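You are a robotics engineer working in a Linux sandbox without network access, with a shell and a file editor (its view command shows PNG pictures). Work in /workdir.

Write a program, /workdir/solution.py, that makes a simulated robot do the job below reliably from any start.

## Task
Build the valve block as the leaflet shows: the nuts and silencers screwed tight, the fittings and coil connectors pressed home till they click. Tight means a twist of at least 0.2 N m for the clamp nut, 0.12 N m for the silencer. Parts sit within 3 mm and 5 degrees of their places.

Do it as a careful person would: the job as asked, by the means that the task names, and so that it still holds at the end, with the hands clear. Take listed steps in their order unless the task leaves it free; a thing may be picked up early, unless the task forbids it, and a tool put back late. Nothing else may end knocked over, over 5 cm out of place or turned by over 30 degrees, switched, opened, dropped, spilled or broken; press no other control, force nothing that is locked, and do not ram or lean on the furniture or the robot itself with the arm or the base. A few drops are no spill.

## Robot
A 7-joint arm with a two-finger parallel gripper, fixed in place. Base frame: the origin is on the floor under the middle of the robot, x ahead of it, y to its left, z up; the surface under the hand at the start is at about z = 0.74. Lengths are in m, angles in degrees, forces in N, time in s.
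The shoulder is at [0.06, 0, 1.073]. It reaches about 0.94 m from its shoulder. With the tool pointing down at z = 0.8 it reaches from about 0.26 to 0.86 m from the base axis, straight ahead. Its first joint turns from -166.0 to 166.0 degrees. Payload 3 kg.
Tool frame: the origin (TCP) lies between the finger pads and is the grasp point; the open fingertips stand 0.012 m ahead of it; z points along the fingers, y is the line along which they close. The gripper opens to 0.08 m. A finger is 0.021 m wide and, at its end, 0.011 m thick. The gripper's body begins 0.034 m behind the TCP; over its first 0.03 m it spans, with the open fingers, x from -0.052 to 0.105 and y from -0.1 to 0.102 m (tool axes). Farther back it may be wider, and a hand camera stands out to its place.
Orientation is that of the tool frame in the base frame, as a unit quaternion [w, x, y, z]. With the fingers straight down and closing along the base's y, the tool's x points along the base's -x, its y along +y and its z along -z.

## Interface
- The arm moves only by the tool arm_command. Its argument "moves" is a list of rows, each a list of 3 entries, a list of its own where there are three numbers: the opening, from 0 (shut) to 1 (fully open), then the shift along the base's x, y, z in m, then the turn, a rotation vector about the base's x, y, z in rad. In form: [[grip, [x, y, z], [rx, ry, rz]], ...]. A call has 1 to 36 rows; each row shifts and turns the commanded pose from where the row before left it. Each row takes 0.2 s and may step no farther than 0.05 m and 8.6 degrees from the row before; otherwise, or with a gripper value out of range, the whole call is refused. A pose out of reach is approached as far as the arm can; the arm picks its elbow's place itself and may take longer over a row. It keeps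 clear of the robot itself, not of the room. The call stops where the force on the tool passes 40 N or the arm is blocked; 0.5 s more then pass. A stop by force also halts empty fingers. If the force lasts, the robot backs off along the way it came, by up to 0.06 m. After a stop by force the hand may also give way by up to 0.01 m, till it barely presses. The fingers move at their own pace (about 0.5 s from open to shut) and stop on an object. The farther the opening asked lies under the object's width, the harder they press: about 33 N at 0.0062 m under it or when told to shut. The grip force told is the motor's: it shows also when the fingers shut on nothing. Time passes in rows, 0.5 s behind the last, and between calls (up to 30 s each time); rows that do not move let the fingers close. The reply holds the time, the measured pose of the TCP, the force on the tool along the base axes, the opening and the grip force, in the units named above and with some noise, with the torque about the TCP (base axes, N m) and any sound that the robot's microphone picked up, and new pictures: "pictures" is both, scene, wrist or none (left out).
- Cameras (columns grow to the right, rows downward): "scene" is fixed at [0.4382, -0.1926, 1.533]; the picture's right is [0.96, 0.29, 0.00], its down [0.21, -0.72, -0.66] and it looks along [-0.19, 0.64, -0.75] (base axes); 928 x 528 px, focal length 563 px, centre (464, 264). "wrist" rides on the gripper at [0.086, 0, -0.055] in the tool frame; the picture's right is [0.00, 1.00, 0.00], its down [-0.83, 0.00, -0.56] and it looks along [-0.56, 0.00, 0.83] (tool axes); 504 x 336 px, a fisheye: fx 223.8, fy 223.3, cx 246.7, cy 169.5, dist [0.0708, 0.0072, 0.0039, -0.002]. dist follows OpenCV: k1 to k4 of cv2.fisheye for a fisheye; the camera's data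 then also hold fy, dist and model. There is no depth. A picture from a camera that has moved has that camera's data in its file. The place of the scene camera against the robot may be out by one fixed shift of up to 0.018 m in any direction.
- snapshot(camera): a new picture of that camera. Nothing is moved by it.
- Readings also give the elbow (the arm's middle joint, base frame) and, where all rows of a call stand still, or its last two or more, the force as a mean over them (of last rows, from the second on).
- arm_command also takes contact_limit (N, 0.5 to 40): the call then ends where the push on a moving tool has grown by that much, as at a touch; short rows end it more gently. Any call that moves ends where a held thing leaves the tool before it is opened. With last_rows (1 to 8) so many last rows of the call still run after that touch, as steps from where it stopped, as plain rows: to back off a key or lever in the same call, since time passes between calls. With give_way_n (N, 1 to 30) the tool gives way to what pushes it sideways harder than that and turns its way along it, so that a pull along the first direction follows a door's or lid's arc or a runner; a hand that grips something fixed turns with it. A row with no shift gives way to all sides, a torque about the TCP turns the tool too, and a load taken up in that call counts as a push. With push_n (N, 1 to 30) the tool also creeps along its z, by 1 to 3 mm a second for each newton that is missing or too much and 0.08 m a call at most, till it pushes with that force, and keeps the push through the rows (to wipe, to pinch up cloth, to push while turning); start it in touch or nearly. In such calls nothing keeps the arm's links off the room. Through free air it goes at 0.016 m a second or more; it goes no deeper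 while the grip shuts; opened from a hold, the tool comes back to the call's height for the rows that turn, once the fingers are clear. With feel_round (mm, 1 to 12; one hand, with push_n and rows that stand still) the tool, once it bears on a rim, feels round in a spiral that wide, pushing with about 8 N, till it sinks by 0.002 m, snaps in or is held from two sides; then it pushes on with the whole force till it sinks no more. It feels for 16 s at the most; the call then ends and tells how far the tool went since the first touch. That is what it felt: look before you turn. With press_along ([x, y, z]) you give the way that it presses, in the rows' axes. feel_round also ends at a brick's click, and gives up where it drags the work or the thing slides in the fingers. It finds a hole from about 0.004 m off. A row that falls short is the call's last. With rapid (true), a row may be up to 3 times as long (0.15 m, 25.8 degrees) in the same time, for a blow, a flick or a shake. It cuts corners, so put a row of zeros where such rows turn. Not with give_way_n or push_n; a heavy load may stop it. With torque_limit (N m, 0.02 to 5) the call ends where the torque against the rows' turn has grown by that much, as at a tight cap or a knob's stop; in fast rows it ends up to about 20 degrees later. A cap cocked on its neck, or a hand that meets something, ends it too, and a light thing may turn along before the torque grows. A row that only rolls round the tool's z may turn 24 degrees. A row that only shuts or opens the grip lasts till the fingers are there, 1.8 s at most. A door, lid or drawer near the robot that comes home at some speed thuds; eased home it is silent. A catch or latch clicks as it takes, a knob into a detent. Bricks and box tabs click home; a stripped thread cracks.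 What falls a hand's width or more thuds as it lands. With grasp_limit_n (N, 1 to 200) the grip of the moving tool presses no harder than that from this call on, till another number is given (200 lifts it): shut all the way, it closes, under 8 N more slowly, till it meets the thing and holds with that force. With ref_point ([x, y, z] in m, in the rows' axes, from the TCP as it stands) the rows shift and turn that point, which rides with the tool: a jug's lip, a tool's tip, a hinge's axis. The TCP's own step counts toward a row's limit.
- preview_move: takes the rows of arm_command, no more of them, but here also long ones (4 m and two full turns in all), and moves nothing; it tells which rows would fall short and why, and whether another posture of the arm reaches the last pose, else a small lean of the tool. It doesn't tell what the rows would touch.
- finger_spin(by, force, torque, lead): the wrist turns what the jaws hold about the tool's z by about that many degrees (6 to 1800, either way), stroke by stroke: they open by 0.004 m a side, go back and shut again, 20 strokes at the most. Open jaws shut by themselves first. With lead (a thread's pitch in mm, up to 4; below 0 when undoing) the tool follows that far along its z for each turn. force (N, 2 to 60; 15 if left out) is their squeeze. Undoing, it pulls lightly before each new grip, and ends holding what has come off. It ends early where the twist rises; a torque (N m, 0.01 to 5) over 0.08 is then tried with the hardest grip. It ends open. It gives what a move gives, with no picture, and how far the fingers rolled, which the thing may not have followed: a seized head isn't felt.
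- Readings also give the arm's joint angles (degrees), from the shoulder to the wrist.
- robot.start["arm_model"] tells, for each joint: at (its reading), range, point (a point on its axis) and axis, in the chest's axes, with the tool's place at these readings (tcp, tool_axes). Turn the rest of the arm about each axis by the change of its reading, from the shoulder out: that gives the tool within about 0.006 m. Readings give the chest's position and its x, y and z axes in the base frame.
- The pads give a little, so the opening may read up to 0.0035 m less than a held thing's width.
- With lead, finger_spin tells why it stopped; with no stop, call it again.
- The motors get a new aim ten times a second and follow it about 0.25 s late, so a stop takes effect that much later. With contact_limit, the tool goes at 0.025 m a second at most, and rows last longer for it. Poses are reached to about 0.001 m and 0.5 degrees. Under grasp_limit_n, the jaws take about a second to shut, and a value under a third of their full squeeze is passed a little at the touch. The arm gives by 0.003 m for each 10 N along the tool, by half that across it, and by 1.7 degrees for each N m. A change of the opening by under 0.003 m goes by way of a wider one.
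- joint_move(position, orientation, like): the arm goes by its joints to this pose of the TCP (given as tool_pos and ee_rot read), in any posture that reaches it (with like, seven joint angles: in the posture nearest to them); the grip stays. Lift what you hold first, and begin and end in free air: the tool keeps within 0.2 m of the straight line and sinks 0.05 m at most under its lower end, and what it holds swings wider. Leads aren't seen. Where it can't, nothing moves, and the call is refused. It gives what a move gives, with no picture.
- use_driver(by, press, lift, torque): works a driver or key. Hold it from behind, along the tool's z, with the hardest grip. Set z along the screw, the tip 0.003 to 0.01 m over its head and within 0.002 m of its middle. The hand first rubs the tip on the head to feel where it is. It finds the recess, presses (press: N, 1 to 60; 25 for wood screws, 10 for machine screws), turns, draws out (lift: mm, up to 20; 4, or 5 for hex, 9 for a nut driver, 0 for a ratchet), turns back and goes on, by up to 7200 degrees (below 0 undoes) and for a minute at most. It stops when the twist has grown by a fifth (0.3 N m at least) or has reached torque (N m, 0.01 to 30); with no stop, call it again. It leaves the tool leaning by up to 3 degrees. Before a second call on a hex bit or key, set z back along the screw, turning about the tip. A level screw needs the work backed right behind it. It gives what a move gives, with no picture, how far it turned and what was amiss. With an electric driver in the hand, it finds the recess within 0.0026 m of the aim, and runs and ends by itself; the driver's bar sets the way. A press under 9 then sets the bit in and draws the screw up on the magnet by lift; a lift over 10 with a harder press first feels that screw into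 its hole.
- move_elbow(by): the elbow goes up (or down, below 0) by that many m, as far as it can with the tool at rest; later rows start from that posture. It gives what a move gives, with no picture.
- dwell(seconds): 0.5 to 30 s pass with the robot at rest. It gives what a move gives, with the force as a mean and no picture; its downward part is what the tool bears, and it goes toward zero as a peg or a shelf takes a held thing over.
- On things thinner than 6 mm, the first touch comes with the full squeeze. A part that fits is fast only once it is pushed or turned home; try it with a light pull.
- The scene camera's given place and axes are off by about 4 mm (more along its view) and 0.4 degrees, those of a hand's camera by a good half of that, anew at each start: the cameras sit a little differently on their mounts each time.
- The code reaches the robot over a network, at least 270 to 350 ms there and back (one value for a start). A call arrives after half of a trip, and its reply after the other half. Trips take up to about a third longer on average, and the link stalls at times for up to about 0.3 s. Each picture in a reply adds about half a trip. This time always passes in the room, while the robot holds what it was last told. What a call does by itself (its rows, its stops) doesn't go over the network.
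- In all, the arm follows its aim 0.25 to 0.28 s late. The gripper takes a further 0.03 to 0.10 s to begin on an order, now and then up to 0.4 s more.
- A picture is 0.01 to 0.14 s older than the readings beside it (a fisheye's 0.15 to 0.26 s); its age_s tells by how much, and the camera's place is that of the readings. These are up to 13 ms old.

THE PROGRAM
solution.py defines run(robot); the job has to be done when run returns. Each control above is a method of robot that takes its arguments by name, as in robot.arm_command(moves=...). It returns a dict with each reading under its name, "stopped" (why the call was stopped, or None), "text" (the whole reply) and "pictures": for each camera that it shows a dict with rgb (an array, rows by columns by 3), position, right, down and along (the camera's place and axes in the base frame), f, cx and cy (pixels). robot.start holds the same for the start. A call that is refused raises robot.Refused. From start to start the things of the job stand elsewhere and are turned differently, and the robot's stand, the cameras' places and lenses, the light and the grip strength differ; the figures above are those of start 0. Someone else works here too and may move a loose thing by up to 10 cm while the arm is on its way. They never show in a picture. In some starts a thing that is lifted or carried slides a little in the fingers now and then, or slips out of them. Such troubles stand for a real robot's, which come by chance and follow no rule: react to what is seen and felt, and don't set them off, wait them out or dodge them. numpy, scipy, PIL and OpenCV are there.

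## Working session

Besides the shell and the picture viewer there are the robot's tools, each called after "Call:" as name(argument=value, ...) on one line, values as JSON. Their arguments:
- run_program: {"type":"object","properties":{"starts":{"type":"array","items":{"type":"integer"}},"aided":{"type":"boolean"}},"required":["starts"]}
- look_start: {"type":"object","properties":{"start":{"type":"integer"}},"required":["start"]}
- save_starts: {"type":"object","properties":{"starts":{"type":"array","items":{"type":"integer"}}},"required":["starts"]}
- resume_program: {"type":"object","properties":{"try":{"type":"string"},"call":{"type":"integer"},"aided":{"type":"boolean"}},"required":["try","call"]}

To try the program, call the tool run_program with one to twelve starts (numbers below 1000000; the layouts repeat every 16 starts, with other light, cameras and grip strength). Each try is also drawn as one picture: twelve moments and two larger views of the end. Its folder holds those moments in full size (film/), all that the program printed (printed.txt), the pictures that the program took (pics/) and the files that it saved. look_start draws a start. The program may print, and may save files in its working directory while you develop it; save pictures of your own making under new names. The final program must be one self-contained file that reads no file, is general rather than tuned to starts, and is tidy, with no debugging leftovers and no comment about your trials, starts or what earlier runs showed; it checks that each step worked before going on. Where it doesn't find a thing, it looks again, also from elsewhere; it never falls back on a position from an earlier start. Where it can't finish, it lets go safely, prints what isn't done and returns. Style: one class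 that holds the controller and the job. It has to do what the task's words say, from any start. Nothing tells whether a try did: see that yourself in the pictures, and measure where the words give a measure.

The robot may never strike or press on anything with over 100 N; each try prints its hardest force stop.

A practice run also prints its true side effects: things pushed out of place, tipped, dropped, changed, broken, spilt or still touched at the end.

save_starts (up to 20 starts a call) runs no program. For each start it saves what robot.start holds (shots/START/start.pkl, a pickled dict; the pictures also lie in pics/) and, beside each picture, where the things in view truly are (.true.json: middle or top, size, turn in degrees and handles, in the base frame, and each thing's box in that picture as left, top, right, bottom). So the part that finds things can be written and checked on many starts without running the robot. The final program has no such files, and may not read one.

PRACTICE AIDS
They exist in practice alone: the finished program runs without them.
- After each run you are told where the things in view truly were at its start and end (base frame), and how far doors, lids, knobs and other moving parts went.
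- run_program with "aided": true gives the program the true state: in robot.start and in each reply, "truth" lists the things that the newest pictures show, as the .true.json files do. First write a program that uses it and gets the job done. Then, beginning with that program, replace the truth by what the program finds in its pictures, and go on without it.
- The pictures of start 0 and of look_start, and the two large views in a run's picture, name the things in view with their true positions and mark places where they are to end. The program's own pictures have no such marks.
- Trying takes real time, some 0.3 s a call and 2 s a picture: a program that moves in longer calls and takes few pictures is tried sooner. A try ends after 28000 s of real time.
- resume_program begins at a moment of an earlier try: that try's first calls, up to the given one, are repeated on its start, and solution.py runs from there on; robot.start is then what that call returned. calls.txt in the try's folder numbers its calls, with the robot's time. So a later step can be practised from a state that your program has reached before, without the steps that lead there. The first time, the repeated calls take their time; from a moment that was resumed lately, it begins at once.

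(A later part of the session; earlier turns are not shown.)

```bash
cd /workdir; cat > m.py <<'E'
import json,pickle,numpy as np
for i in range(16):
    s=pickle.load(open(f'shots/{i}/start.pkl','rb'))
    T=json.load(open(f'shots/{i}/pics/000_scene.true.json'))['things']
    W=json.load(open(f'shots/{i}/pics/000_wrist.true.json'))['things']
    m=[t for t in T+W if 'manifold' in t['name']]
    print(i,len(T),len(W),'tool',s['tool_pos'],s['ee_rot'],'sh',s['chest position'], s['arm_model']['point'][0], s['joint angles'])
    if m: print('     M',m[0]['centre'],m[0]['yaw'],m[0]['size'],m[0]['foot_top_z'])
    else: print(set(t['name'] for t in T))
    for t in T:
        if t['tilt']>1 or (t['name']=='clamp bar'): print('     ',t['name'],t['centre'],t['size'],t['yaw'],t['tilt'],t['foot_top_z'], {k:v for k,v in t.items() if k not in('name','centre','size','yaw','tilt','foot_top_z','box')})
E
python3 m.py
```

```text
0 16 16 tool [0.1636, 0.3391, 1.0433] [0.0, 0.0, 1.0, 0.0] sh [0.0002, -0.0001, 1.073] [0.06, 0.0, 0.0] [72.6, -33.0, 0.4, 154.9, 0.3, 58.2, 72.8]
     M [0.265, 0.357, 0.78] -45.0 [0.296, 0.114, 0.081] [0.74, 0.821]
      clamp bar [0.375, 0.438, 0.757] [0.216, 0.016, 0.01] -45.0 0 [0.752, 0.762] {}
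1 15 15 tool [-0.0583, 0.3307, 1.0967] [0.0, 0.0, 1.0, 0.0] sh [0.0, -0.0001, 1.073] [0.06, 0.0, 0.0] [10.2, 80.6, 126.5, 143.5, -54.3, 102.6, -199.1]
{'silencer', 'clamp nut', 'blanking block', 'clamp bar', 'solenoid valve', 'coil connector', 'push-in fitting'}
      clamp bar [0.447, 0.395, 0.754] [0.216, 0.016, 0.01] 148.0 5 [0.74, 0.768] {}
      silencer [0.589, 0.135, 0.752] [0.025, 0.025, 0.047] 41.0 91 [0.735, 0.77] {}
2 16 16 tool [0.1899, 0.3905, 1.0907] [0.0, 0.0, 1.0, 0.0] sh [-0.0, 0.0001, 1.0731] [0.06, 0.0, 0.0] [70.6, -24.7, 1.0, 141.1, 0.5, 63.6, 71.2]
     M [0.336, 0.286, 0.78] -45.0 [0.296, 0.114, 0.081] [0.74, 0.821]
      clamp bar [0.426, 0.382, 0.757] [0.216, 0.016, 0.01] 145.0 0 [0.752, 0.762] {}
3 15 15 tool [0.0013, 0.4104, 1.0303] [0.0, 0.0, 1.0, 0.0] sh [-0.0, 0.0001, 1.073] [0.06, 0.0, 0.0] [59.9, -25.2, 37.1, 145.9, 18.1, 56.0, 84.0]
{'silencer', 'clamp nut', 'blanking block', 'clamp bar', 'solenoid valve', 'coil connector', 'push-in fitting'}
      clamp bar [0.448, 0.462, 0.757] [0.216, 0.016, 0.01] -43.0 0 [0.752, 0.762] {}
4 16 16 tool [0.3787, 0.1116, 1.0826] [0.0, 0.0, 1.0, 0.0] sh [0.0001, 0.0, 1.073] [0.06, 0.0, 0.0] [32.5, -39.8, -11.8, 152.9, -8.2, 66.6, 26.7]
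{'silencer', 'clamp nut', 'blanking block', 'clamp bar', 'solenoid valve', 'parts holder', 'coil connector', 'push-in fitting'}
      clamp bar [0.4, 0.469, 0.756] [0.216, 0.016, 0.01] 123.0 6 [0.74, 0.772] {}
5 16 16 tool [0.2447, 0.469, 0.9919] [0.0, 0.0, 1.0, 0.0] sh [-0.0001, 0.0002, 1.0731] [0.06, 0.0, 0.0] [68.4, -1.6, 0.1, 133.0, 0.0, 48.6, 68.5]
     M [0.336, 0.428, 0.78] -45.0 [0.296, 0.114, 0.081] [0.74, 0.821]
      clamp bar [0.402, 0.517, 0.757] [0.216, 0.016, 0.01] -51.0 0 [0.752, 0.762] {}
      silencer [0.552, 0.184, 0.752] [0.025, 0.025, 0.047] 82.0 100 [0.733, 0.772] {}
6 16 16 tool [0.4369, 0.2107, 1.0228] [0.0, 0.0, 1.0, 0.0] sh [0.0002, -0.0, 1.0729] [0.06, 0.0, 0.0] [28.0, -16.5, 1.2, 144.1, 0.4, 52.3, 28.9]
     M [0.59, 0.165, 0.78] -90.0 [0.296, 0.114, 0.081] [0.74, 0.821]
      clamp bar [0.694, 0.154, 0.745] [0.216, 0.016, 0.01] -89.0 0 [0.74, 0.75] {}
7 16 16 tool [0.3235, 0.4163, 1.094] [0.0, 0.0, 1.0, 0.0] sh [-0.0002, 0.0002, 1.073] [0.06, 0.0, 0.0] [57.6, -10.3, 0.1, 126.9, 0.0, 63.5, 57.7]
     M [0.265, 0.428, 0.78] -45.0 [0.296, 0.114, 0.081] [0.74, 0.821]
      clamp bar [0.408, 0.456, 0.757] [0.216, 0.016, 0.01] 138.0 6 [0.74, 0.773] {}
      push-in fitting [0.45, 0.16, 0.762] [0.014, 0.014, 0.032] 25.0 6 [0.746, 0.779] {}
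8 16 16 tool [0.0094, 0.4963, 0.9955] [0.0, 0.0, 1.0, 0.0] sh [0.0, -0.0001, 1.0729] [0.06, 0.0, 0.0] [76.9, -2.9, 18.8, 133.8, 1.2, 48.9, 94.9]
     M [0.301, 0.392, 0.78] -45.0 [0.296, 0.114, 0.081] [0.74, 0.821]
      clamp bar [0.452, 0.459, 0.755] [0.216, 0.016, 0.01] 114.0 5 [0.74, 0.769] {}
9 16 16 tool [0.238, 0.4084, 1.0807] [0.0, 0.0, 1.0, 0.0] sh [0.0, -0.0, 1.0731] [0.06, 0.0, 0.0] [66.3, -18.0, 0.2, 136.6, 0.1, 61.4, 66.4]
     M [0.34, 0.265, 0.78] -90.0 [0.296, 0.114, 0.081] [0.74, 0.821]
      clamp bar [0.456, 0.276, 0.757] [0.216, 0.016, 0.01] -91.0 0 [0.752, 0.762] {}
10 16 16 tool [0.3705, 0.4128, 1.0131] [0.0, 0.0, 1.0, 0.0] sh [-0.0, -0.0, 1.0729] [0.06, 0.0, 0.0] [51.9, -1.4, 1.1, 129.3, 0.0, 52.1, 53.0]
     M [0.407, 0.428, 0.78] -45.0 [0.296, 0.114, 0.081] [0.74, 0.821]
      clamp bar [0.512, 0.479, 0.757] [0.216, 0.016, 0.01] -47.0 0 [0.752, 0.762] {}
11 16 16 tool [0.1055, 0.4186, 1.0341] [0.0, 0.0, 1.0, 0.0] sh [-0.0, -0.0001, 1.073] [0.06, 0.0, 0.0] [75.5, -19.5, 8.1, 145.1, 3.3, 54.3, 81.2]
     M [0.371, 0.463, 0.78] -45.0 [0.296, 0.114, 0.081] [0.74, 0.821]
      clamp bar [0.467, 0.586, 0.751] [0.216, 0.016, 0.01] -85.0 92 [0.74, 0.763] {}
      silencer [0.473, 0.236, 0.752] [0.025, 0.025, 0.047] 130.0 100 [0.734, 0.771] {}
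12 16 16 tool [0.4809, 0.2416, 1.0106] [0.0, 0.0, 1.0, 0.0] sh [0.0001, 0.0001, 1.073] [0.06, 0.0, 0.0] [29.8, -6.3, 0.1, 135.4, 0.0, 50.9, 29.9]
{'silencer', 'clamp nut', 'blanking block', 'clamp bar', 'solenoid valve', 'parts holder', 'coil connector', 'push-in fitting'}
      clamp bar [0.351, 0.507, 0.752] [0.216, 0.016, 0.01] 149.0 3 [0.74, 0.763] {}
13 16 16 tool [0.3836, 0.4077, 1.0313] [0.0, 0.0, 1.0, 0.0] sh [-0.0, 0.0, 1.073] [0.06, 0.0, 0.0] [51.1, -2.1, 0.4, 127.2, 0.0, 54.9, 51.6]
{'silencer', 'clamp nut', 'blanking block', 'clamp bar', 'solenoid valve', 'parts holder', 'coil connector', 'push-in fitting'}
      clamp bar [0.399, 0.595, 0.757] [0.216, 0.016, 0.01] -50.0 0 [0.752, 0.762] {}
14 16 16 tool [0.414, 0.0246, 1.0883] [0.0, 0.0, 1.0, 0.0] sh [-0.0, 0.0, 1.073] [0.06, 0.0, 0.0] [3.6, -35.6, 0.3, 149.9, 0.2, 65.8, 3.8]
{'silencer', 'clamp nut', 'blanking block', 'clamp bar', 'solenoid valve', 'parts holder', 'coil connector', 'push-in fitting'}
      clamp bar [0.483, 0.437, 0.757] [0.216, 0.016, 0.01] -39.0 0 [0.752, 0.762] {}
15 16 16 tool [0.3978, 0.1015, 1.0793] [0.0, 0.0, 1.0, 0.0] sh [-0.0, -0.0, 1.073] [0.06, 0.0, 0.0] [21.3, -35.7, -4.1, 151.2, -2.7, 64.5, 19.1]
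{'silencer', 'clamp nut', 'blanking block', 'clamp bar', 'solenoid valve', 'parts holder', 'coil connector', 'push-in fitting'}
      clamp bar [0.526, 0.429, 0.757] [0.216, 0.016, 0.01] -48.0 0 [0.752, 0.762] {}
```

View /workdir/pics/wrists.png

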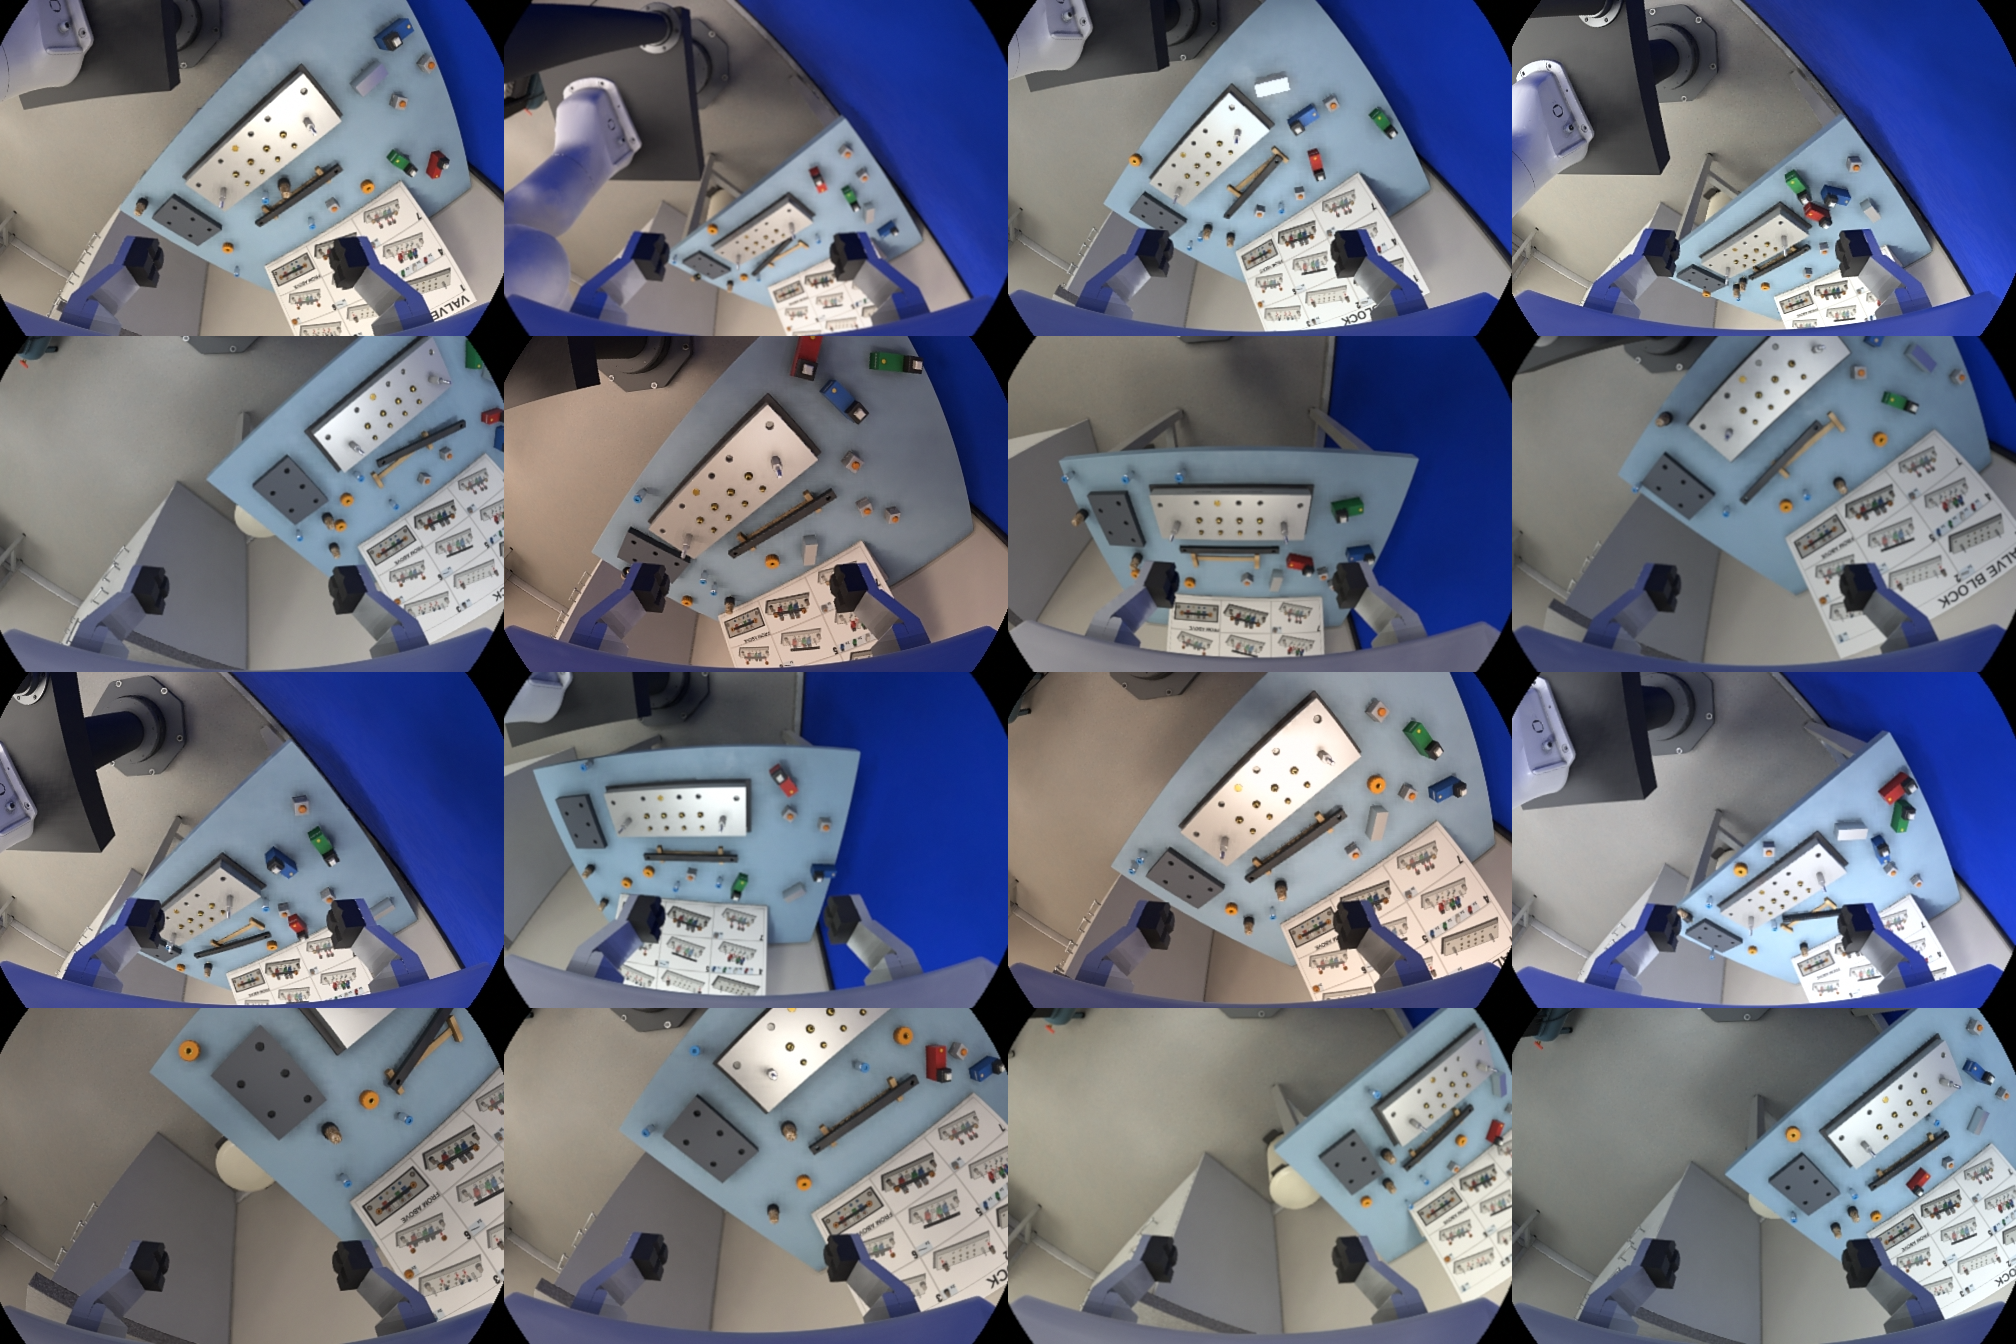

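Call:
save_starts(starts=[16,17,18,19,20,21,22,23,24,25,26,27,28,29,30,31])

```text
shots/16: start.pkl, pics/000_scene.true.json, pics/000_wrist.true.json
shots/17: start.pkl, pics/000_scene.true.json, pics/000_wrist.true.json
shots/18: start.pkl, pics/000_scene.true.json, pics/000_wrist.true.json
shots/19: start.pkl, pics/000_scene.true.json, pics/000_wrist.true.json
shots/20: start.pkl, pics/000_scene.true.json, pics/000_wrist.true.json
shots/21: start.pkl, pics/000_scene.true.json, pics/000_wrist.true.json
shots/22: start.pkl, pics/000_scene.true.json, pics/000_wrist.true.json
shots/23: start.pkl, pics/000_scene.true.json, pics/000_wrist.true.json
shots/24: start.pkl, pics/000_scene.true.json, pics/000_wrist.true.json
shots/25: start.pkl, pics/000_scene.true.json, pics/000_wrist.true.json
shots/26: start.pkl, pics/000_scene.true.json, pics/000_wrist.true.json
shots/27: start.pkl, pics/000_scene.true.json, pics/000_wrist.true.json
shots/28: start.pkl, pics/000_scene.true.json, pics/000_wrist.true.json
shots/29: start.pkl, pics/000_scene.true.json, pics/000_wrist.true.json
shots/30: start.pkl, pics/000_scene.true.json, pics/000_wrist.true.json
shots/31: start.pkl, pics/000_scene.true.json, pics/000_wrist.true.json
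```

Call:
look_start(start=11)

```text
t: 0.0
tool_pos: [0.1055, 0.4186, 1.0341]
ee_rot: [0.0, 0.0, 1.0, 0.0]
force: [0.3, -0.4, -1.0]
torque: [-0.04, -0.03, -0.01]
width: 0.0799
grasp_force: 0.0
joint angles: [75.5, -19.5, 8.1, 145.1, 3.3, 54.3, 81.2]
elbow: [0.0405, -0.0225, 1.3984]
chest position: [-0.0, -0.0001, 1.073]
chest axes: [[1.0, 0.0, 0.0], [0.0, 1.0, 0.0], [0.0, 0.0, 1.0]]
pictures: runs/003_start11/pics/000_scene.png, runs/003_start11/pics/000_wrist.png
```

```bash
cd /workdir; cat > m.py <<'E'
import json,pickle,numpy as np
for i in range(32):
    s=pickle.load(open(f'shots/{i}/start.pkl','rb'))
    T=json.load(open(f'shots/{i}/pics/000_scene.true.json'))['things']
    W=json.load(open(f'shots/{i}/pics/000_wrist.true.json'))['things']
    m=[t for t in T+W if 'manifold' in t['name'] or 'holder' in t['name']]
    p=s['pictures']['scene']; w=s['pictures']['wrist']
    print(i,s['tool_pos'],[(t['name'][:5],t['centre'],t['yaw'],t['size']) for t in m[:1]],p['position'],p['f'],p['rgb'].shape,w['f'],w['cx'],w['cy'],w['rgb'].shape, w['position']-s['tool_pos'],w['along'])
E
python3 m.py; ls pics
```

```text
0 [0.1636, 0.3391, 1.0433] [('valve', [0.265, 0.357, 0.78], -45.0, [0.296, 0.114, 0.081])] [ 0.4382 -0.1926  1.533 ] 563.3 (528, 928, 3) 223.8 246.7 169.5 (336, 504, 3) [-0.0856 -0.0002  0.055 ] [ 0.5609 -0.     -0.8278]
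1 [-0.0583, 0.3307, 1.0967] [] [ 0.6975 -0.323   1.442 ] 628.5 (528, 928, 3) 223.8 246.7 169.5 (336, 504, 3) [-0.0858  0.0003  0.0548] [ 5.633e-01  3.000e-04 -8.262e-01]
2 [0.1899, 0.3905, 1.0907] [('valve', [0.336, 0.286, 0.78], -45.0, [0.296, 0.114, 0.081])] [ 0.4322 -0.426   1.4875] 725.3 (528, 928, 3) 223.8 246.7 169.5 (336, 504, 3) [-0.0854  0.      0.0547] [ 5.620e-01  8.000e-04 -8.271e-01]
3 [0.0013, 0.4104, 1.0303] [] [ 0.6127 -0.1964  1.4857] 652.1 (528, 928, 3) 223.8 246.7 169.5 (336, 504, 3) [-0.0853  0.      0.0549] [ 0.5616 -0.     -0.8275]
4 [0.3787, 0.1116, 1.0826] [('parts', [0.527, 0.201, 0.748], -45.0, [0.092, 0.136, 0.017])] [ 0.6878 -0.1775  1.4882] 640.9 (528, 928, 3) 223.8 246.7 169.5 (336, 504, 3) [-0.0857  0.0003  0.0546] [ 0.5622 -0.0016 -0.827 ]
5 [0.2447, 0.469, 0.9919] [('valve', [0.336, 0.428, 0.78], -45.0, [0.296, 0.114, 0.081])] [ 0.3932 -0.2186  1.4583] 701.1 (528, 928, 3) 223.8 246.7 169.5 (336, 504, 3) [-0.0856  0.0006  0.0552] [ 5.616e-01 -5.000e-04 -8.274e-01]
6 [0.4369, 0.2107, 1.0228] [('valve', [0.59, 0.165, 0.78], -90.0, [0.296, 0.114, 0.081])] [ 0.309  -0.5709  1.3392] 650.5 (528, 928, 3) 223.8 246.7 169.5 (336, 504, 3) [-0.0854 -0.0002  0.055 ] [ 0.5625  0.001  -0.8267]
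7 [0.3235, 0.4163, 1.094] [('valve', [0.265, 0.428, 0.78], -45.0, [0.296, 0.114, 0.081])] [ 0.6061 -0.3645  1.7743] 725.3 (528, 928, 3) 223.8 246.7 169.5 (336, 504, 3) [-0.0854  0.0002  0.0546] [ 5.624e-01 -7.000e-04 -8.268e-01]
8 [0.0094, 0.4963, 0.9955] [('valve', [0.301, 0.392, 0.78], -45.0, [0.296, 0.114, 0.081])] [ 0.5845 -0.3181  1.8877] 725.3 (528, 928, 3) 223.8 246.7 169.5 (336, 504, 3) [-0.0859 -0.0002  0.0548] [ 5.622e-01  2.000e-04 -8.270e-01]
9 [0.238, 0.4084, 1.0807] [('valve', [0.34, 0.265, 0.78], -90.0, [0.296, 0.114, 0.081])] [ 0.1509 -0.269   1.5887] 678.9 (528, 928, 3) 223.8 246.7 169.5 (336, 504, 3) [-0.086   0.0003  0.0547] [ 5.626e-01 -7.000e-04 -8.267e-01]
10 [0.3705, 0.4128, 1.0131] [('valve', [0.407, 0.428, 0.78], -45.0, [0.296, 0.114, 0.081])] [ 0.7073 -0.5502  1.5446] 725.3 (528, 928, 3) 223.8 246.7 169.5 (336, 504, 3) [-0.0856  0.0002  0.0549] [ 0.5633 -0.0018 -0.8262]
11 [0.1055, 0.4186, 1.0341] [('valve', [0.371, 0.463, 0.78], -45.0, [0.296, 0.114, 0.081])] [ 0.4964 -0.0355  1.616 ] 649.9 (528, 928, 3) 223.8 246.7 169.5 (336, 504, 3) [-0.0854  0.0002  0.0546] [ 5.620e-01 -8.000e-04 -8.271e-01]
12 [0.4809, 0.2416, 1.0106] [('parts', [0.456, 0.272, 0.748], -45.0, [0.092, 0.136, 0.017])] [-0.1976  0.3211  2.0647] 725.3 (528, 928, 3) 223.8 246.7 169.5 (336, 504, 3) [-0.0856  0.0003  0.0549] [ 5.635e-01 -7.000e-04 -8.261e-01]
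13 [0.3836, 0.4077, 1.0313] [('parts', [0.456, 0.343, 0.748], -45.0, [0.092, 0.136, 0.017])] [ 0.6251 -0.4224  1.5079] 725.3 (528, 928, 3) 223.8 246.7 169.5 (336, 504, 3) [-0.0858  0.0003  0.0548] [ 5.625e-01 -2.000e-04 -8.268e-01]
14 [0.414, 0.0246, 1.0883] [('parts', [0.562, 0.237, 0.748], -45.0, [0.092, 0.136, 0.017])] [ 0.4649 -0.0711  1.6235] 720.9 (528, 928, 3) 223.8 246.7 169.5 (336, 504, 3) [-0.0855  0.0002  0.0549] [ 0.5615 -0.0012 -0.8275]
15 [0.3978, 0.1015, 1.0793] [('parts', [0.598, 0.201, 0.748], -45.0, [0.092, 0.136, 0.017])] [ 0.6469 -0.3057  1.3406] 690.2 (528, 928, 3) 223.8 246.7 169.5 (336, 504, 3) [-0.0857 -0.0003  0.055 ] [ 5.631e-01 -6.000e-04 -8.264e-01]
16 [-0.0134, 0.3987, 1.0651] [('valve', [0.265, 0.357, 0.78], -45.0, [0.296, 0.114, 0.081])] [ 0.4582 -0.2456  1.4708] 584.1 (528, 928, 3) 223.8 246.7 169.5 (336, 504, 3) [-8.56e-02  1.00e-04  5.49e-02] [ 5.618e-01  6.000e-04 -8.273e-01]
17 [0.031, 0.4094, 1.0682] [('valve', [0.336, 0.357, 0.78], -45.0, [0.296, 0.114, 0.081])] [ 0.481  -0.3505  1.5117] 632.8 (528, 928, 3) 223.8 246.7 169.5 (336, 504, 3) [-0.086  -0.0002  0.0548] [ 0.5621 -0.001  -0.827 ]
18 [0.2255, 0.4657, 1.002] [] [ 0.4896 -0.4084  1.4934] 721.7 (528, 928, 3) 223.8 246.7 169.5 (336, 504, 3) [-0.0853  0.      0.0547] [ 0.5629 -0.0012 -0.8265]
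19 [0.3899, 0.4017, 1.014] [('valve', [0.371, 0.392, 0.78], -45.0, [0.296, 0.114, 0.081])] [ 0.4344 -0.4634  1.7055] 725.3 (528, 928, 3) 223.8 246.7 169.5 (336, 504, 3) [-8.56e-02 -1.00e-04  5.46e-02] [ 5.630e-01 -6.000e-04 -8.265e-01]
20 [0.4389, 0.2066, 1.063] [('parts', [0.527, 0.201, 0.748], -45.0, [0.092, 0.136, 0.017])] [ 0.6461 -0.396   1.1529] 725.3 (528, 928, 3) 223.8 246.7 169.5 (336, 504, 3) [-0.0855 -0.0002  0.0548] [ 0.5618  0.001  -0.8273]
21 [0.3997, 0.1276, 0.9868] [('parts', [0.495, 0.267, 0.748], -36.0, [0.092, 0.136, 0.017])] [ 0.4915 -0.0526  1.5896] 606.3 (528, 928, 3) 223.8 246.7 169.5 (336, 504, 3) [-0.0856  0.0001  0.0547] [ 5.607e-01  1.000e-04 -8.280e-01]
22 [0.4334, -0.2182, 1.0005] [('parts', [0.615, -0.08, 0.748], -90.0, [0.092, 0.136, 0.017])] [ 0.4453 -0.5467  1.4464] 618.8 (528, 928, 3) 223.8 246.7 169.5 (336, 504, 3) [-0.0858  0.0002  0.0547] [ 0.5624  0.0011 -0.8269]
23 [0.1358, 0.5182, 0.9887] [('valve', [0.265, 0.428, 0.78], -45.0, [0.296, 0.114, 0.081])] [ 0.512  -0.1617  1.5008] 626.3 (528, 928, 3) 223.8 246.7 169.5 (336, 504, 3) [-8.54e-02 -1.00e-04  5.50e-02] [ 0.5625  0.001  -0.8268]
24 [0.3073, 0.4354, 1.0822] [('valve', [0.301, 0.392, 0.78], -45.0, [0.296, 0.114, 0.081])] [ 0.6178 -0.2635  1.4147] 695.9 (528, 928, 3) 223.8 246.7 169.5 (336, 504, 3) [-0.0854 -0.0002  0.0548] [ 5.618e-01  5.000e-04 -8.272e-01]
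25 [0.4036, 0.3321, 1.0175] [('valve', [0.34, 0.265, 0.78], -90.0, [0.296, 0.114, 0.081])] [ 0.1015 -0.2946  1.5497] 725.3 (528, 928, 3) 223.8 246.7 169.5 (336, 504, 3) [-0.0858 -0.0002  0.0548] [ 5.631e-01  3.000e-04 -8.264e-01]
26 [0.3844, 0.2501, 1.0696] [('valve', [0.407, 0.428, 0.78], -45.0, [0.296, 0.114, 0.081])] [ 0.689  -0.2017  1.4107] 614.7 (528, 928, 3) 223.8 246.7 169.5 (336, 504, 3) [-0.0853  0.0002  0.0549] [ 5.613e-01 -2.000e-04 -8.276e-01]
27 [-0.0134, 0.4042, 0.9899] [] [ 0.3824 -0.3012  1.3376] 725.3 (528, 928, 3) 223.8 246.7 169.5 (336, 504, 3) [-0.0858  0.0004  0.055 ] [ 0.5621 -0.0012 -0.8271]
28 [0.2105, 0.3328, 1.0258] [('valve', [0.265, 0.428, 0.78], -45.0, [0.296, 0.114, 0.081])] [ 0.8169 -0.4768  1.546 ] 725.3 (528, 928, 3) 223.8 246.7 169.5 (336, 504, 3) [-0.0859  0.      0.0547] [ 0.5619 -0.0009 -0.8272]
29 [0.1302, 0.3583, 1.0218] [('valve', [0.265, 0.499, 0.78], -45.0, [0.296, 0.114, 0.081])] [0.5429 0.0377 1.5203] 536.7 (528, 928, 3) 223.8 246.7 169.5 (336, 504, 3) [-8.57e-02 -1.00e-04  5.51e-02] [ 5.626e-01 -5.000e-04 -8.268e-01]
30 [0.4894, 0.0783, 1.0572] [('parts', [0.562, 0.237, 0.748], -45.0, [0.092, 0.136, 0.017])] [ 0.5997 -0.2206  1.869 ] 725.3 (528, 928, 3) 223.8 246.7 169.5 (336, 504, 3) [-0.0861  0.      0.0549] [ 5.622e-01 -7.000e-04 -8.270e-01]
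31 [0.54, 0.002, 1.0689] [('parts', [0.598, 0.201, 0.748], -45.0, [0.092, 0.136, 0.017])] [0.4014 0.1647 1.7301] 725.3 (528, 928, 3) 223.8 246.7 169.5 (336, 504, 3) [-0.0857 -0.0003  0.055 ] [ 5.609e-01 -2.000e-04 -8.280e-01]
scenes0.png
scenes1.png
scenes2.png
scenes3.png
wrists.png
z.png
z2.png
```

View /workdir/runs/003_start11/pics/000_scene.png

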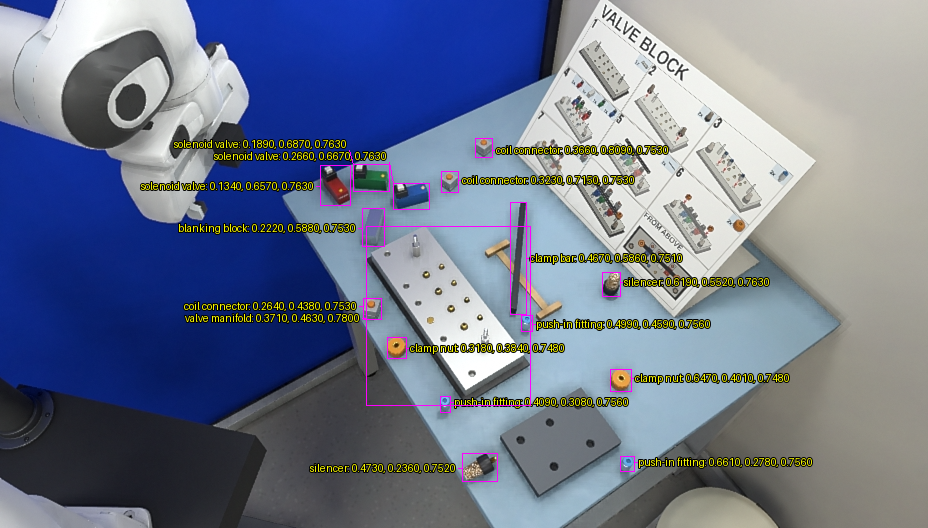

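```bash
cd /workdir; cat > m.py <<'E'
import cv2,numpy as np
for k in range(2):
    ims=[cv2.resize(cv2.imread(f'shots/{i}/pics/000_scene.png'),None,fx=0.7,fy=0.7,interpolation=cv2.INTER_AREA) for i in range(16+8*k,24+8*k)]
    ims.append(ims[0]*0)
    cv2.imwrite(f'pics/scenes{k}.png',np.vstack([np.hstack(ims[3*j:3*j+3]) for j in range(3)]))
E
python3 m.py
```

```text
(no output)
```

View /workdir/pics/scenes0.png

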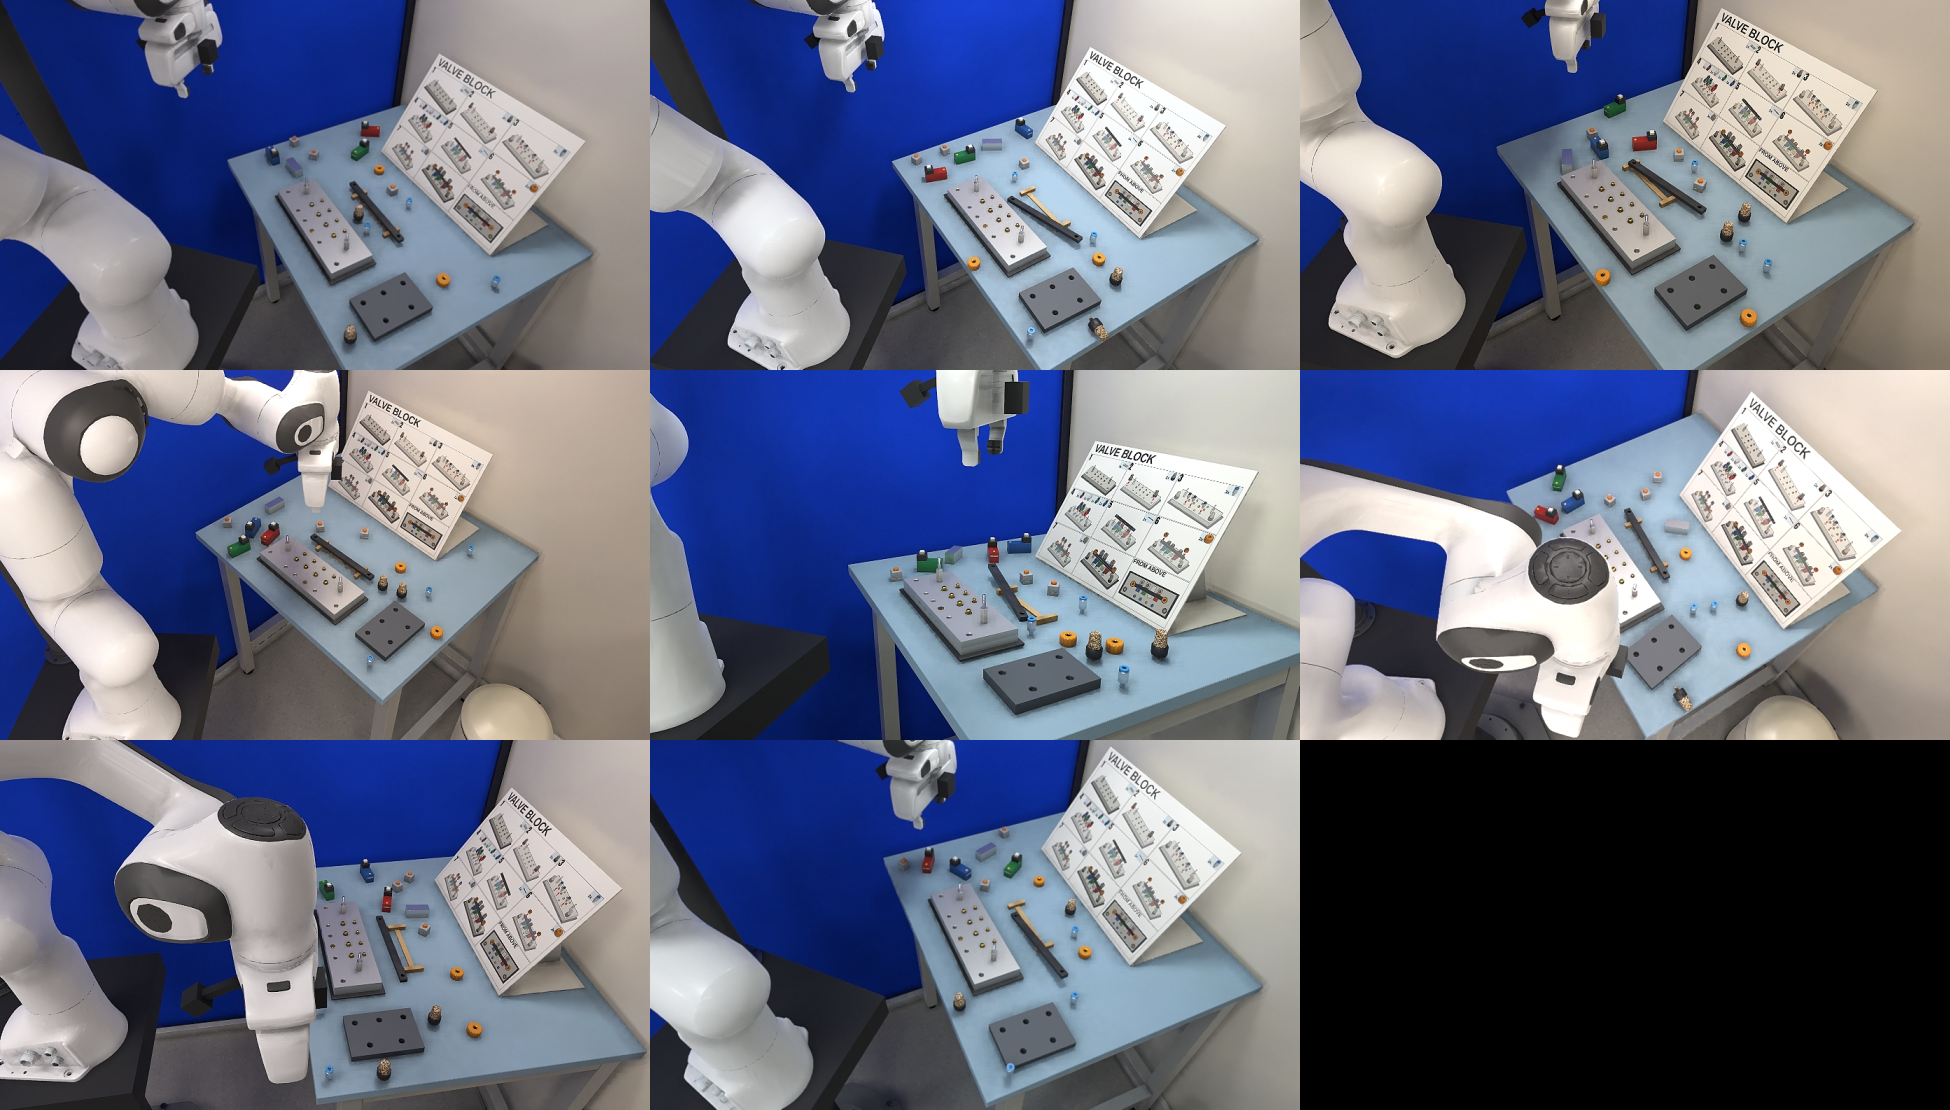

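```bash
cd /workdir; mkdir -p dev; cat > dev/base.py <<'E'
import numpy as np, pickle, time, os
from scipy.spatial.transform import Rotation as Rot
def qR(q): return Rot.from_quat([q[1],q[2],q[3],q[0]]).as_matrix()
def Rq(R):
    q=Rot.from_matrix(R).as_quat(); return [q[3],q[0],q[1],q[2]]
def Rz(a): return Rot.from_euler('z',a,degrees=True).as_matrix()
def Ry(a): return Rot.from_euler('y',a,degrees=True).as_matrix()
def Rx(a): return Rot.from_euler('x',a,degrees=True).as_matrix()
DOWN=np.diag([-1.,1,-1])
def down(yaw,tilt=0): return Rz(yaw)@DOWN@Ry(tilt)
class B:
    def __init__(s,robot):
        s.r=robot; s.last=robot.start; s.g=min(1,s.last['width']/0.08); s.n=0; s.truth=robot.start.get('truth'); s.shots=[]
    @property
    def p(s): return np.array(s.last['tool_pos'])
    @property
    def R(s): return qR(s.last['ee_rot'])
    def call(s,name,say=False,**k):
        t=time.time(); r=getattr(s.r,name)(**k)
        if 'tool_pos' in r: s.last=r
        if r.get('truth'): s.truth=r['truth']
        if say or r.get('stopped'): print('##',name,{a:b for a,b in k.items() if a!='moves'},'real %.1f'%(time.time()-t),'|',' | '.join(l for l in r['text'].split('\n') if not l.startswith(('chest','elbow','pictures'))))
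        return r
    def go(s,p,R=None,g=None,step=0.045,say=False,hold=1,**k):
        if R is None: R=s.R
        if g is not None: s.g=g
        d=np.array(p)-s.p; w=Rot.from_matrix(R@s.R.T).as_rotvec()
        n=int(max(1,np.ceil(np.linalg.norm(d)/step),np.ceil(np.linalg.norm(w)/0.14)))
        rows=[[s.g,list(d/n),list(w/n)]]*n+[[s.g,[0,0,0],[0,0,0]]]*hold
        while rows:
            r=s.call('arm_command',say=say,moves=rows[:36],**k); rows=rows[36:]
            if r['stopped']: break
        return r
    def grip(s,g,n=3,**k):
        s.g=g; return s.call('arm_command',moves=[[g,[0,0,0],[0,0,0]]]*n,**k)
    def snap(s,tag,cam='wrist'):
        r=s.call('snapshot',camera=cam); pic=dict(r['pictures'][cam]); pic.update(tag=tag,cam=cam,p=s.p,R=s.R,width=s.last['width'],truth=r.get('truth'))
        s.shots.append(pic); return pic
    def save(s): pickle.dump(s.shots,open('shots.pkl','wb'))
    def things(s,name): return [t for t in s.truth if t['name']==name]
E
cat > dev/e1.py <<'E'
def run(robot):
    b=B(robot); print(os.getcwd(), os.cpu_count(), [m for m in dir(robot) if not m.startswith('_')]); print(robot.start['truth'][:2] if isinstance(robot.start['truth'],list) else robot.start['truth'])
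    T0=list(b.truth)
    M=np.array([0.265,0.357,0.74]); A=Rz(-45)
    t=time.time()
    for i,(x,y,z,yaw,tilt) in enumerate([(0,0.02,0.22,45,0),(0,0.05,0.14,45,0),(-0.09,0.05,0.12,45,0),(0.09,0.05,0.12,45,0),(0.0,0.0,0.12,45,0),(0.0,0.0,0.12,-25,0),(0.0,0.0,0.12,115,0),(0.1,0,0.12,-45,0),(-0.1,0,0.12,135,0)]):
        p=M+A@np.array([x,y,z]); b.go(p,down(yaw,tilt),say=True,hold=2); print('err',b.p-p,np.degrees(Rot.from_matrix(b.R@down(yaw,tilt).T).as_rotvec()))
        if i==0:
            r=b.call('snapshot',camera='wrist',say=True); print(r.keys())
        b.snap('man%d'%i)
    print('time',time.time()-t)
    b.go(b.p+[0,0,0.05],down(45))
    for name,idx in [('silencer',1),('push-in fitting',2),('clamp nut',1),('coil connector',0),('blanking block',0),('solenoid valve',0)]:
        c=np.array([t for t in T0 if t['name']==name][idx]['centre'])
        for yaw in (10,80):
            b.go([b.p[0],b.p[1],0.88]); b.go([c[0],c[1],0.88],down(yaw))
            b.go([c[0],c[1],0.81],down(yaw),hold=2); b.snap(name+str(yaw))
    print('time',time.time()-t)
    b.go([b.p[0],b.p[1],0.9])
    for i,(x,y,z,yaw,tilt) in enumerate([(0.1,0.12,0.25,45,-20),(-0.1,0.12,0.25,45,-20)]):
        p=M+A@np.array([x,y,z]); b.go(p,down(yaw,tilt),say=True,hold=2); b.snap('leaf%d'%i)
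    b.save()
E
cat dev/base.py dev/e1.py > solution.py
```

```text
(no output)
```

Call:
run_program(starts=[0], aided=true)

```text
start 0: the program ran to its end; ended at 125 s after 73 calls; force stops 1, the hardest at 40 N; side effects: none; picture: runs/004_start0/film.png
truly, at the start (base frame, m): solenoid valve middle [0.059, 0.563, 0.763], turned -137.0 degrees; solenoid valve middle [0.289, 0.651, 0.763], turned -25.0 degrees; blanking block middle [0.134, 0.532, 0.753], turned 48.0 degrees; solenoid valve middle [0.296, 0.755, 0.763], turned 102.0 degrees; clamp bar middle [0.375, 0.438, 0.757], turned -45.0 degrees; clamp nut middle [0.355, 0.595, 0.748], turned -15.0 degrees; clamp nut middle [0.551, 0.291, 0.748], turned 16.0 degrees; silencer middle [0.341, 0.41, 0.763], turned 138.0 degrees; silencer middle [0.396, 0.111, 0.763], turned -16.0 degrees; push-in fitting middle [0.37, 0.375, 0.756], turned 2.0 degrees; push-in fitting middle [0.45, 0.483, 0.756], turned 162.0 degrees; push-in fitting middle [0.652, 0.31, 0.756], turned -89.0 degrees; coil connector middle [0.168, 0.602, 0.753], turned 86.0 degrees; coil connector middle [0.403, 0.525, 0.753], turned 136.0 degrees; coil connector middle [0.095, 0.642, 0.753], turned -123.0 degrees; valve manifold middle [0.265, 0.357, 0.78], turned -45.0 degrees
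truly, at the end (base frame, m): solenoid valve middle [0.059, 0.563, 0.763], turned -137.0 degrees; solenoid valve middle [0.289, 0.651, 0.763], turned -25.0 degrees; blanking block middle [0.134, 0.532, 0.753], turned 48.0 degrees; solenoid valve middle [0.296, 0.755, 0.763], turned 102.0 degrees; clamp bar middle [0.375, 0.438, 0.757], turned -45.0 degrees; clamp nut middle [0.355, 0.595, 0.748], turned -15.0 degrees; clamp nut middle [0.551, 0.291, 0.748], turned 16.0 degrees; silencer middle [0.341, 0.41, 0.763], turned 138.0 degrees; silencer middle [0.396, 0.111, 0.763], turned -16.0 degrees; push-in fitting middle [0.37, 0.375, 0.756], turned 2.0 degrees; push-in fitting middle [0.45, 0.483, 0.756], turned 162.0 degrees; push-in fitting middle [0.652, 0.31, 0.756], turned -89.0 degrees; coil connector middle [0.168, 0.602, 0.753], turned 86.0 degrees; coil connector middle [0.403, 0.525, 0.753], turned 136.0 degrees; coil connector middle [0.095, 0.642, 0.753], turned -123.0 degrees; wooden rest middle [0.375, 0.438, 0.746], turned -45.0 degrees
: [0.09, 0.14, -0.03] | torque: [0.02, -0.02, 0.01] | width: 0.08 | grasp_force: 0.0 | joint angles: [64.6, 2.5, -4.4, 154.1, 0.5, 23.6, -55.5] | joints allow a turn about the tool's z of: [170.0, -150.0]
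err [ 0.0008  0.0005 -0.0012] [-0.09666333  0.06158133  0.16310005]
## arm_command {} real 2.2 | t: 27.3 | tool_pos: [0.3346, 0.285, 0.8607] | ee_rot: [0.002, 0.382, 0.924, 0.002] | force: [0.6, -0.1, 0.2] | mean force: [0.04, 0.1, 0.1] | torque: [-0.03, 0.0, -0.01] | width: 0.08 | grasp_force: 0.2 | joint angles: [55.5, -0.1, -9.4, 157.3, -0.5, 22.5, 91.5] | joints allow a turn about the tool's z of: [20.0, -300.0]
err [-0.00111068 -0.00128932  0.0007    ] [ 0.1240513  -0.29948632  0.07764838]
## arm_command {} real 2.6 | t: 33.7 | tool_pos: [0.1947, 0.4272, 0.861] | ee_rot: [-0.003, 0.924, -0.383, 0.001] | force: [0.0, -0.2, 0.4] | mean force: [0.07, -0.07, 0.51] | torque: [-0.01, -0.02, -0.02] | width: 0.08 | grasp_force: 0.0 | joint angles: [65.6, 6.6, 6.7, 147.7, -2.0, 25.4, -61.0] | joints allow a turn about the tool's z of: [180.0, -150.0]
err [ 0.00041068 -0.00051068  0.001     ] [ 0.27368956 -0.2373697  -0.0282252 ]
time 26.748979330062866
## arm_command {} real 1.1 | t: 115.9 | tool_pos: [0.0606, 0.5641, 0.8543] | ee_rot: [-0.001, -0.644, 0.765, 0.001] | force: [-1.4, -0.3, -0.3] | torque: [0.01, -0.03, 0.01] | width: 0.08 | grasp_force: 0.0 | joint angles: [103.7, 22.6, -13.5, 124.3, 9.6, 34.0, 3.2] | joints allow a turn about the tool's z of: [140.0, -260.0] | stops so far: 1, the hardest at 40 N | stopped in row 3: the force on the tool passed its limit at 40 N (the readings are from after the stop); the commanded pose is now the measured one
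time 78.96140432357788
## arm_command {} real 1.2 | t: 121.1 | tool_pos: [0.4198, 0.3704, 0.9913] | ee_rot: [0.16, -0.376, 0.91, 0.065] | force: [-0.6, 0.5, 0.5] | mean force: [0.86, -0.24, 0.28] | torque: [-0.01, 0.0, 0.01] | width: 0.08 | grasp_force: 0.1 | joint angles: [84.4, -7.0, -39.6, 145.0, -12.1, 20.9, 9.8] | joints allow a turn about the tool's z of: [110.0, -250.0] | stops so far: 1, the hardest at 40 N
## arm_command {} real 1.0 | t: 124.0 | tool_pos: [0.278, 0.5133, 0.9895] | ee_rot: [0.16, -0.376, 0.91, 0.065] | force: [-0.4, -1.1, 0.3] | mean force: [-0.27, 0.58, 0.07] | torque: [-0.02, -0.01, 0.0] | width: 0.08 | grasp_force: 0.0 | joint angles: [90.6, 1.6, -23.3, 135.9, -16.6, 25.0, 36.5] | joints allow a turn about the tool's z of: [80.0, -240.0] | stops so far: 1, the hardest at 40 N
```

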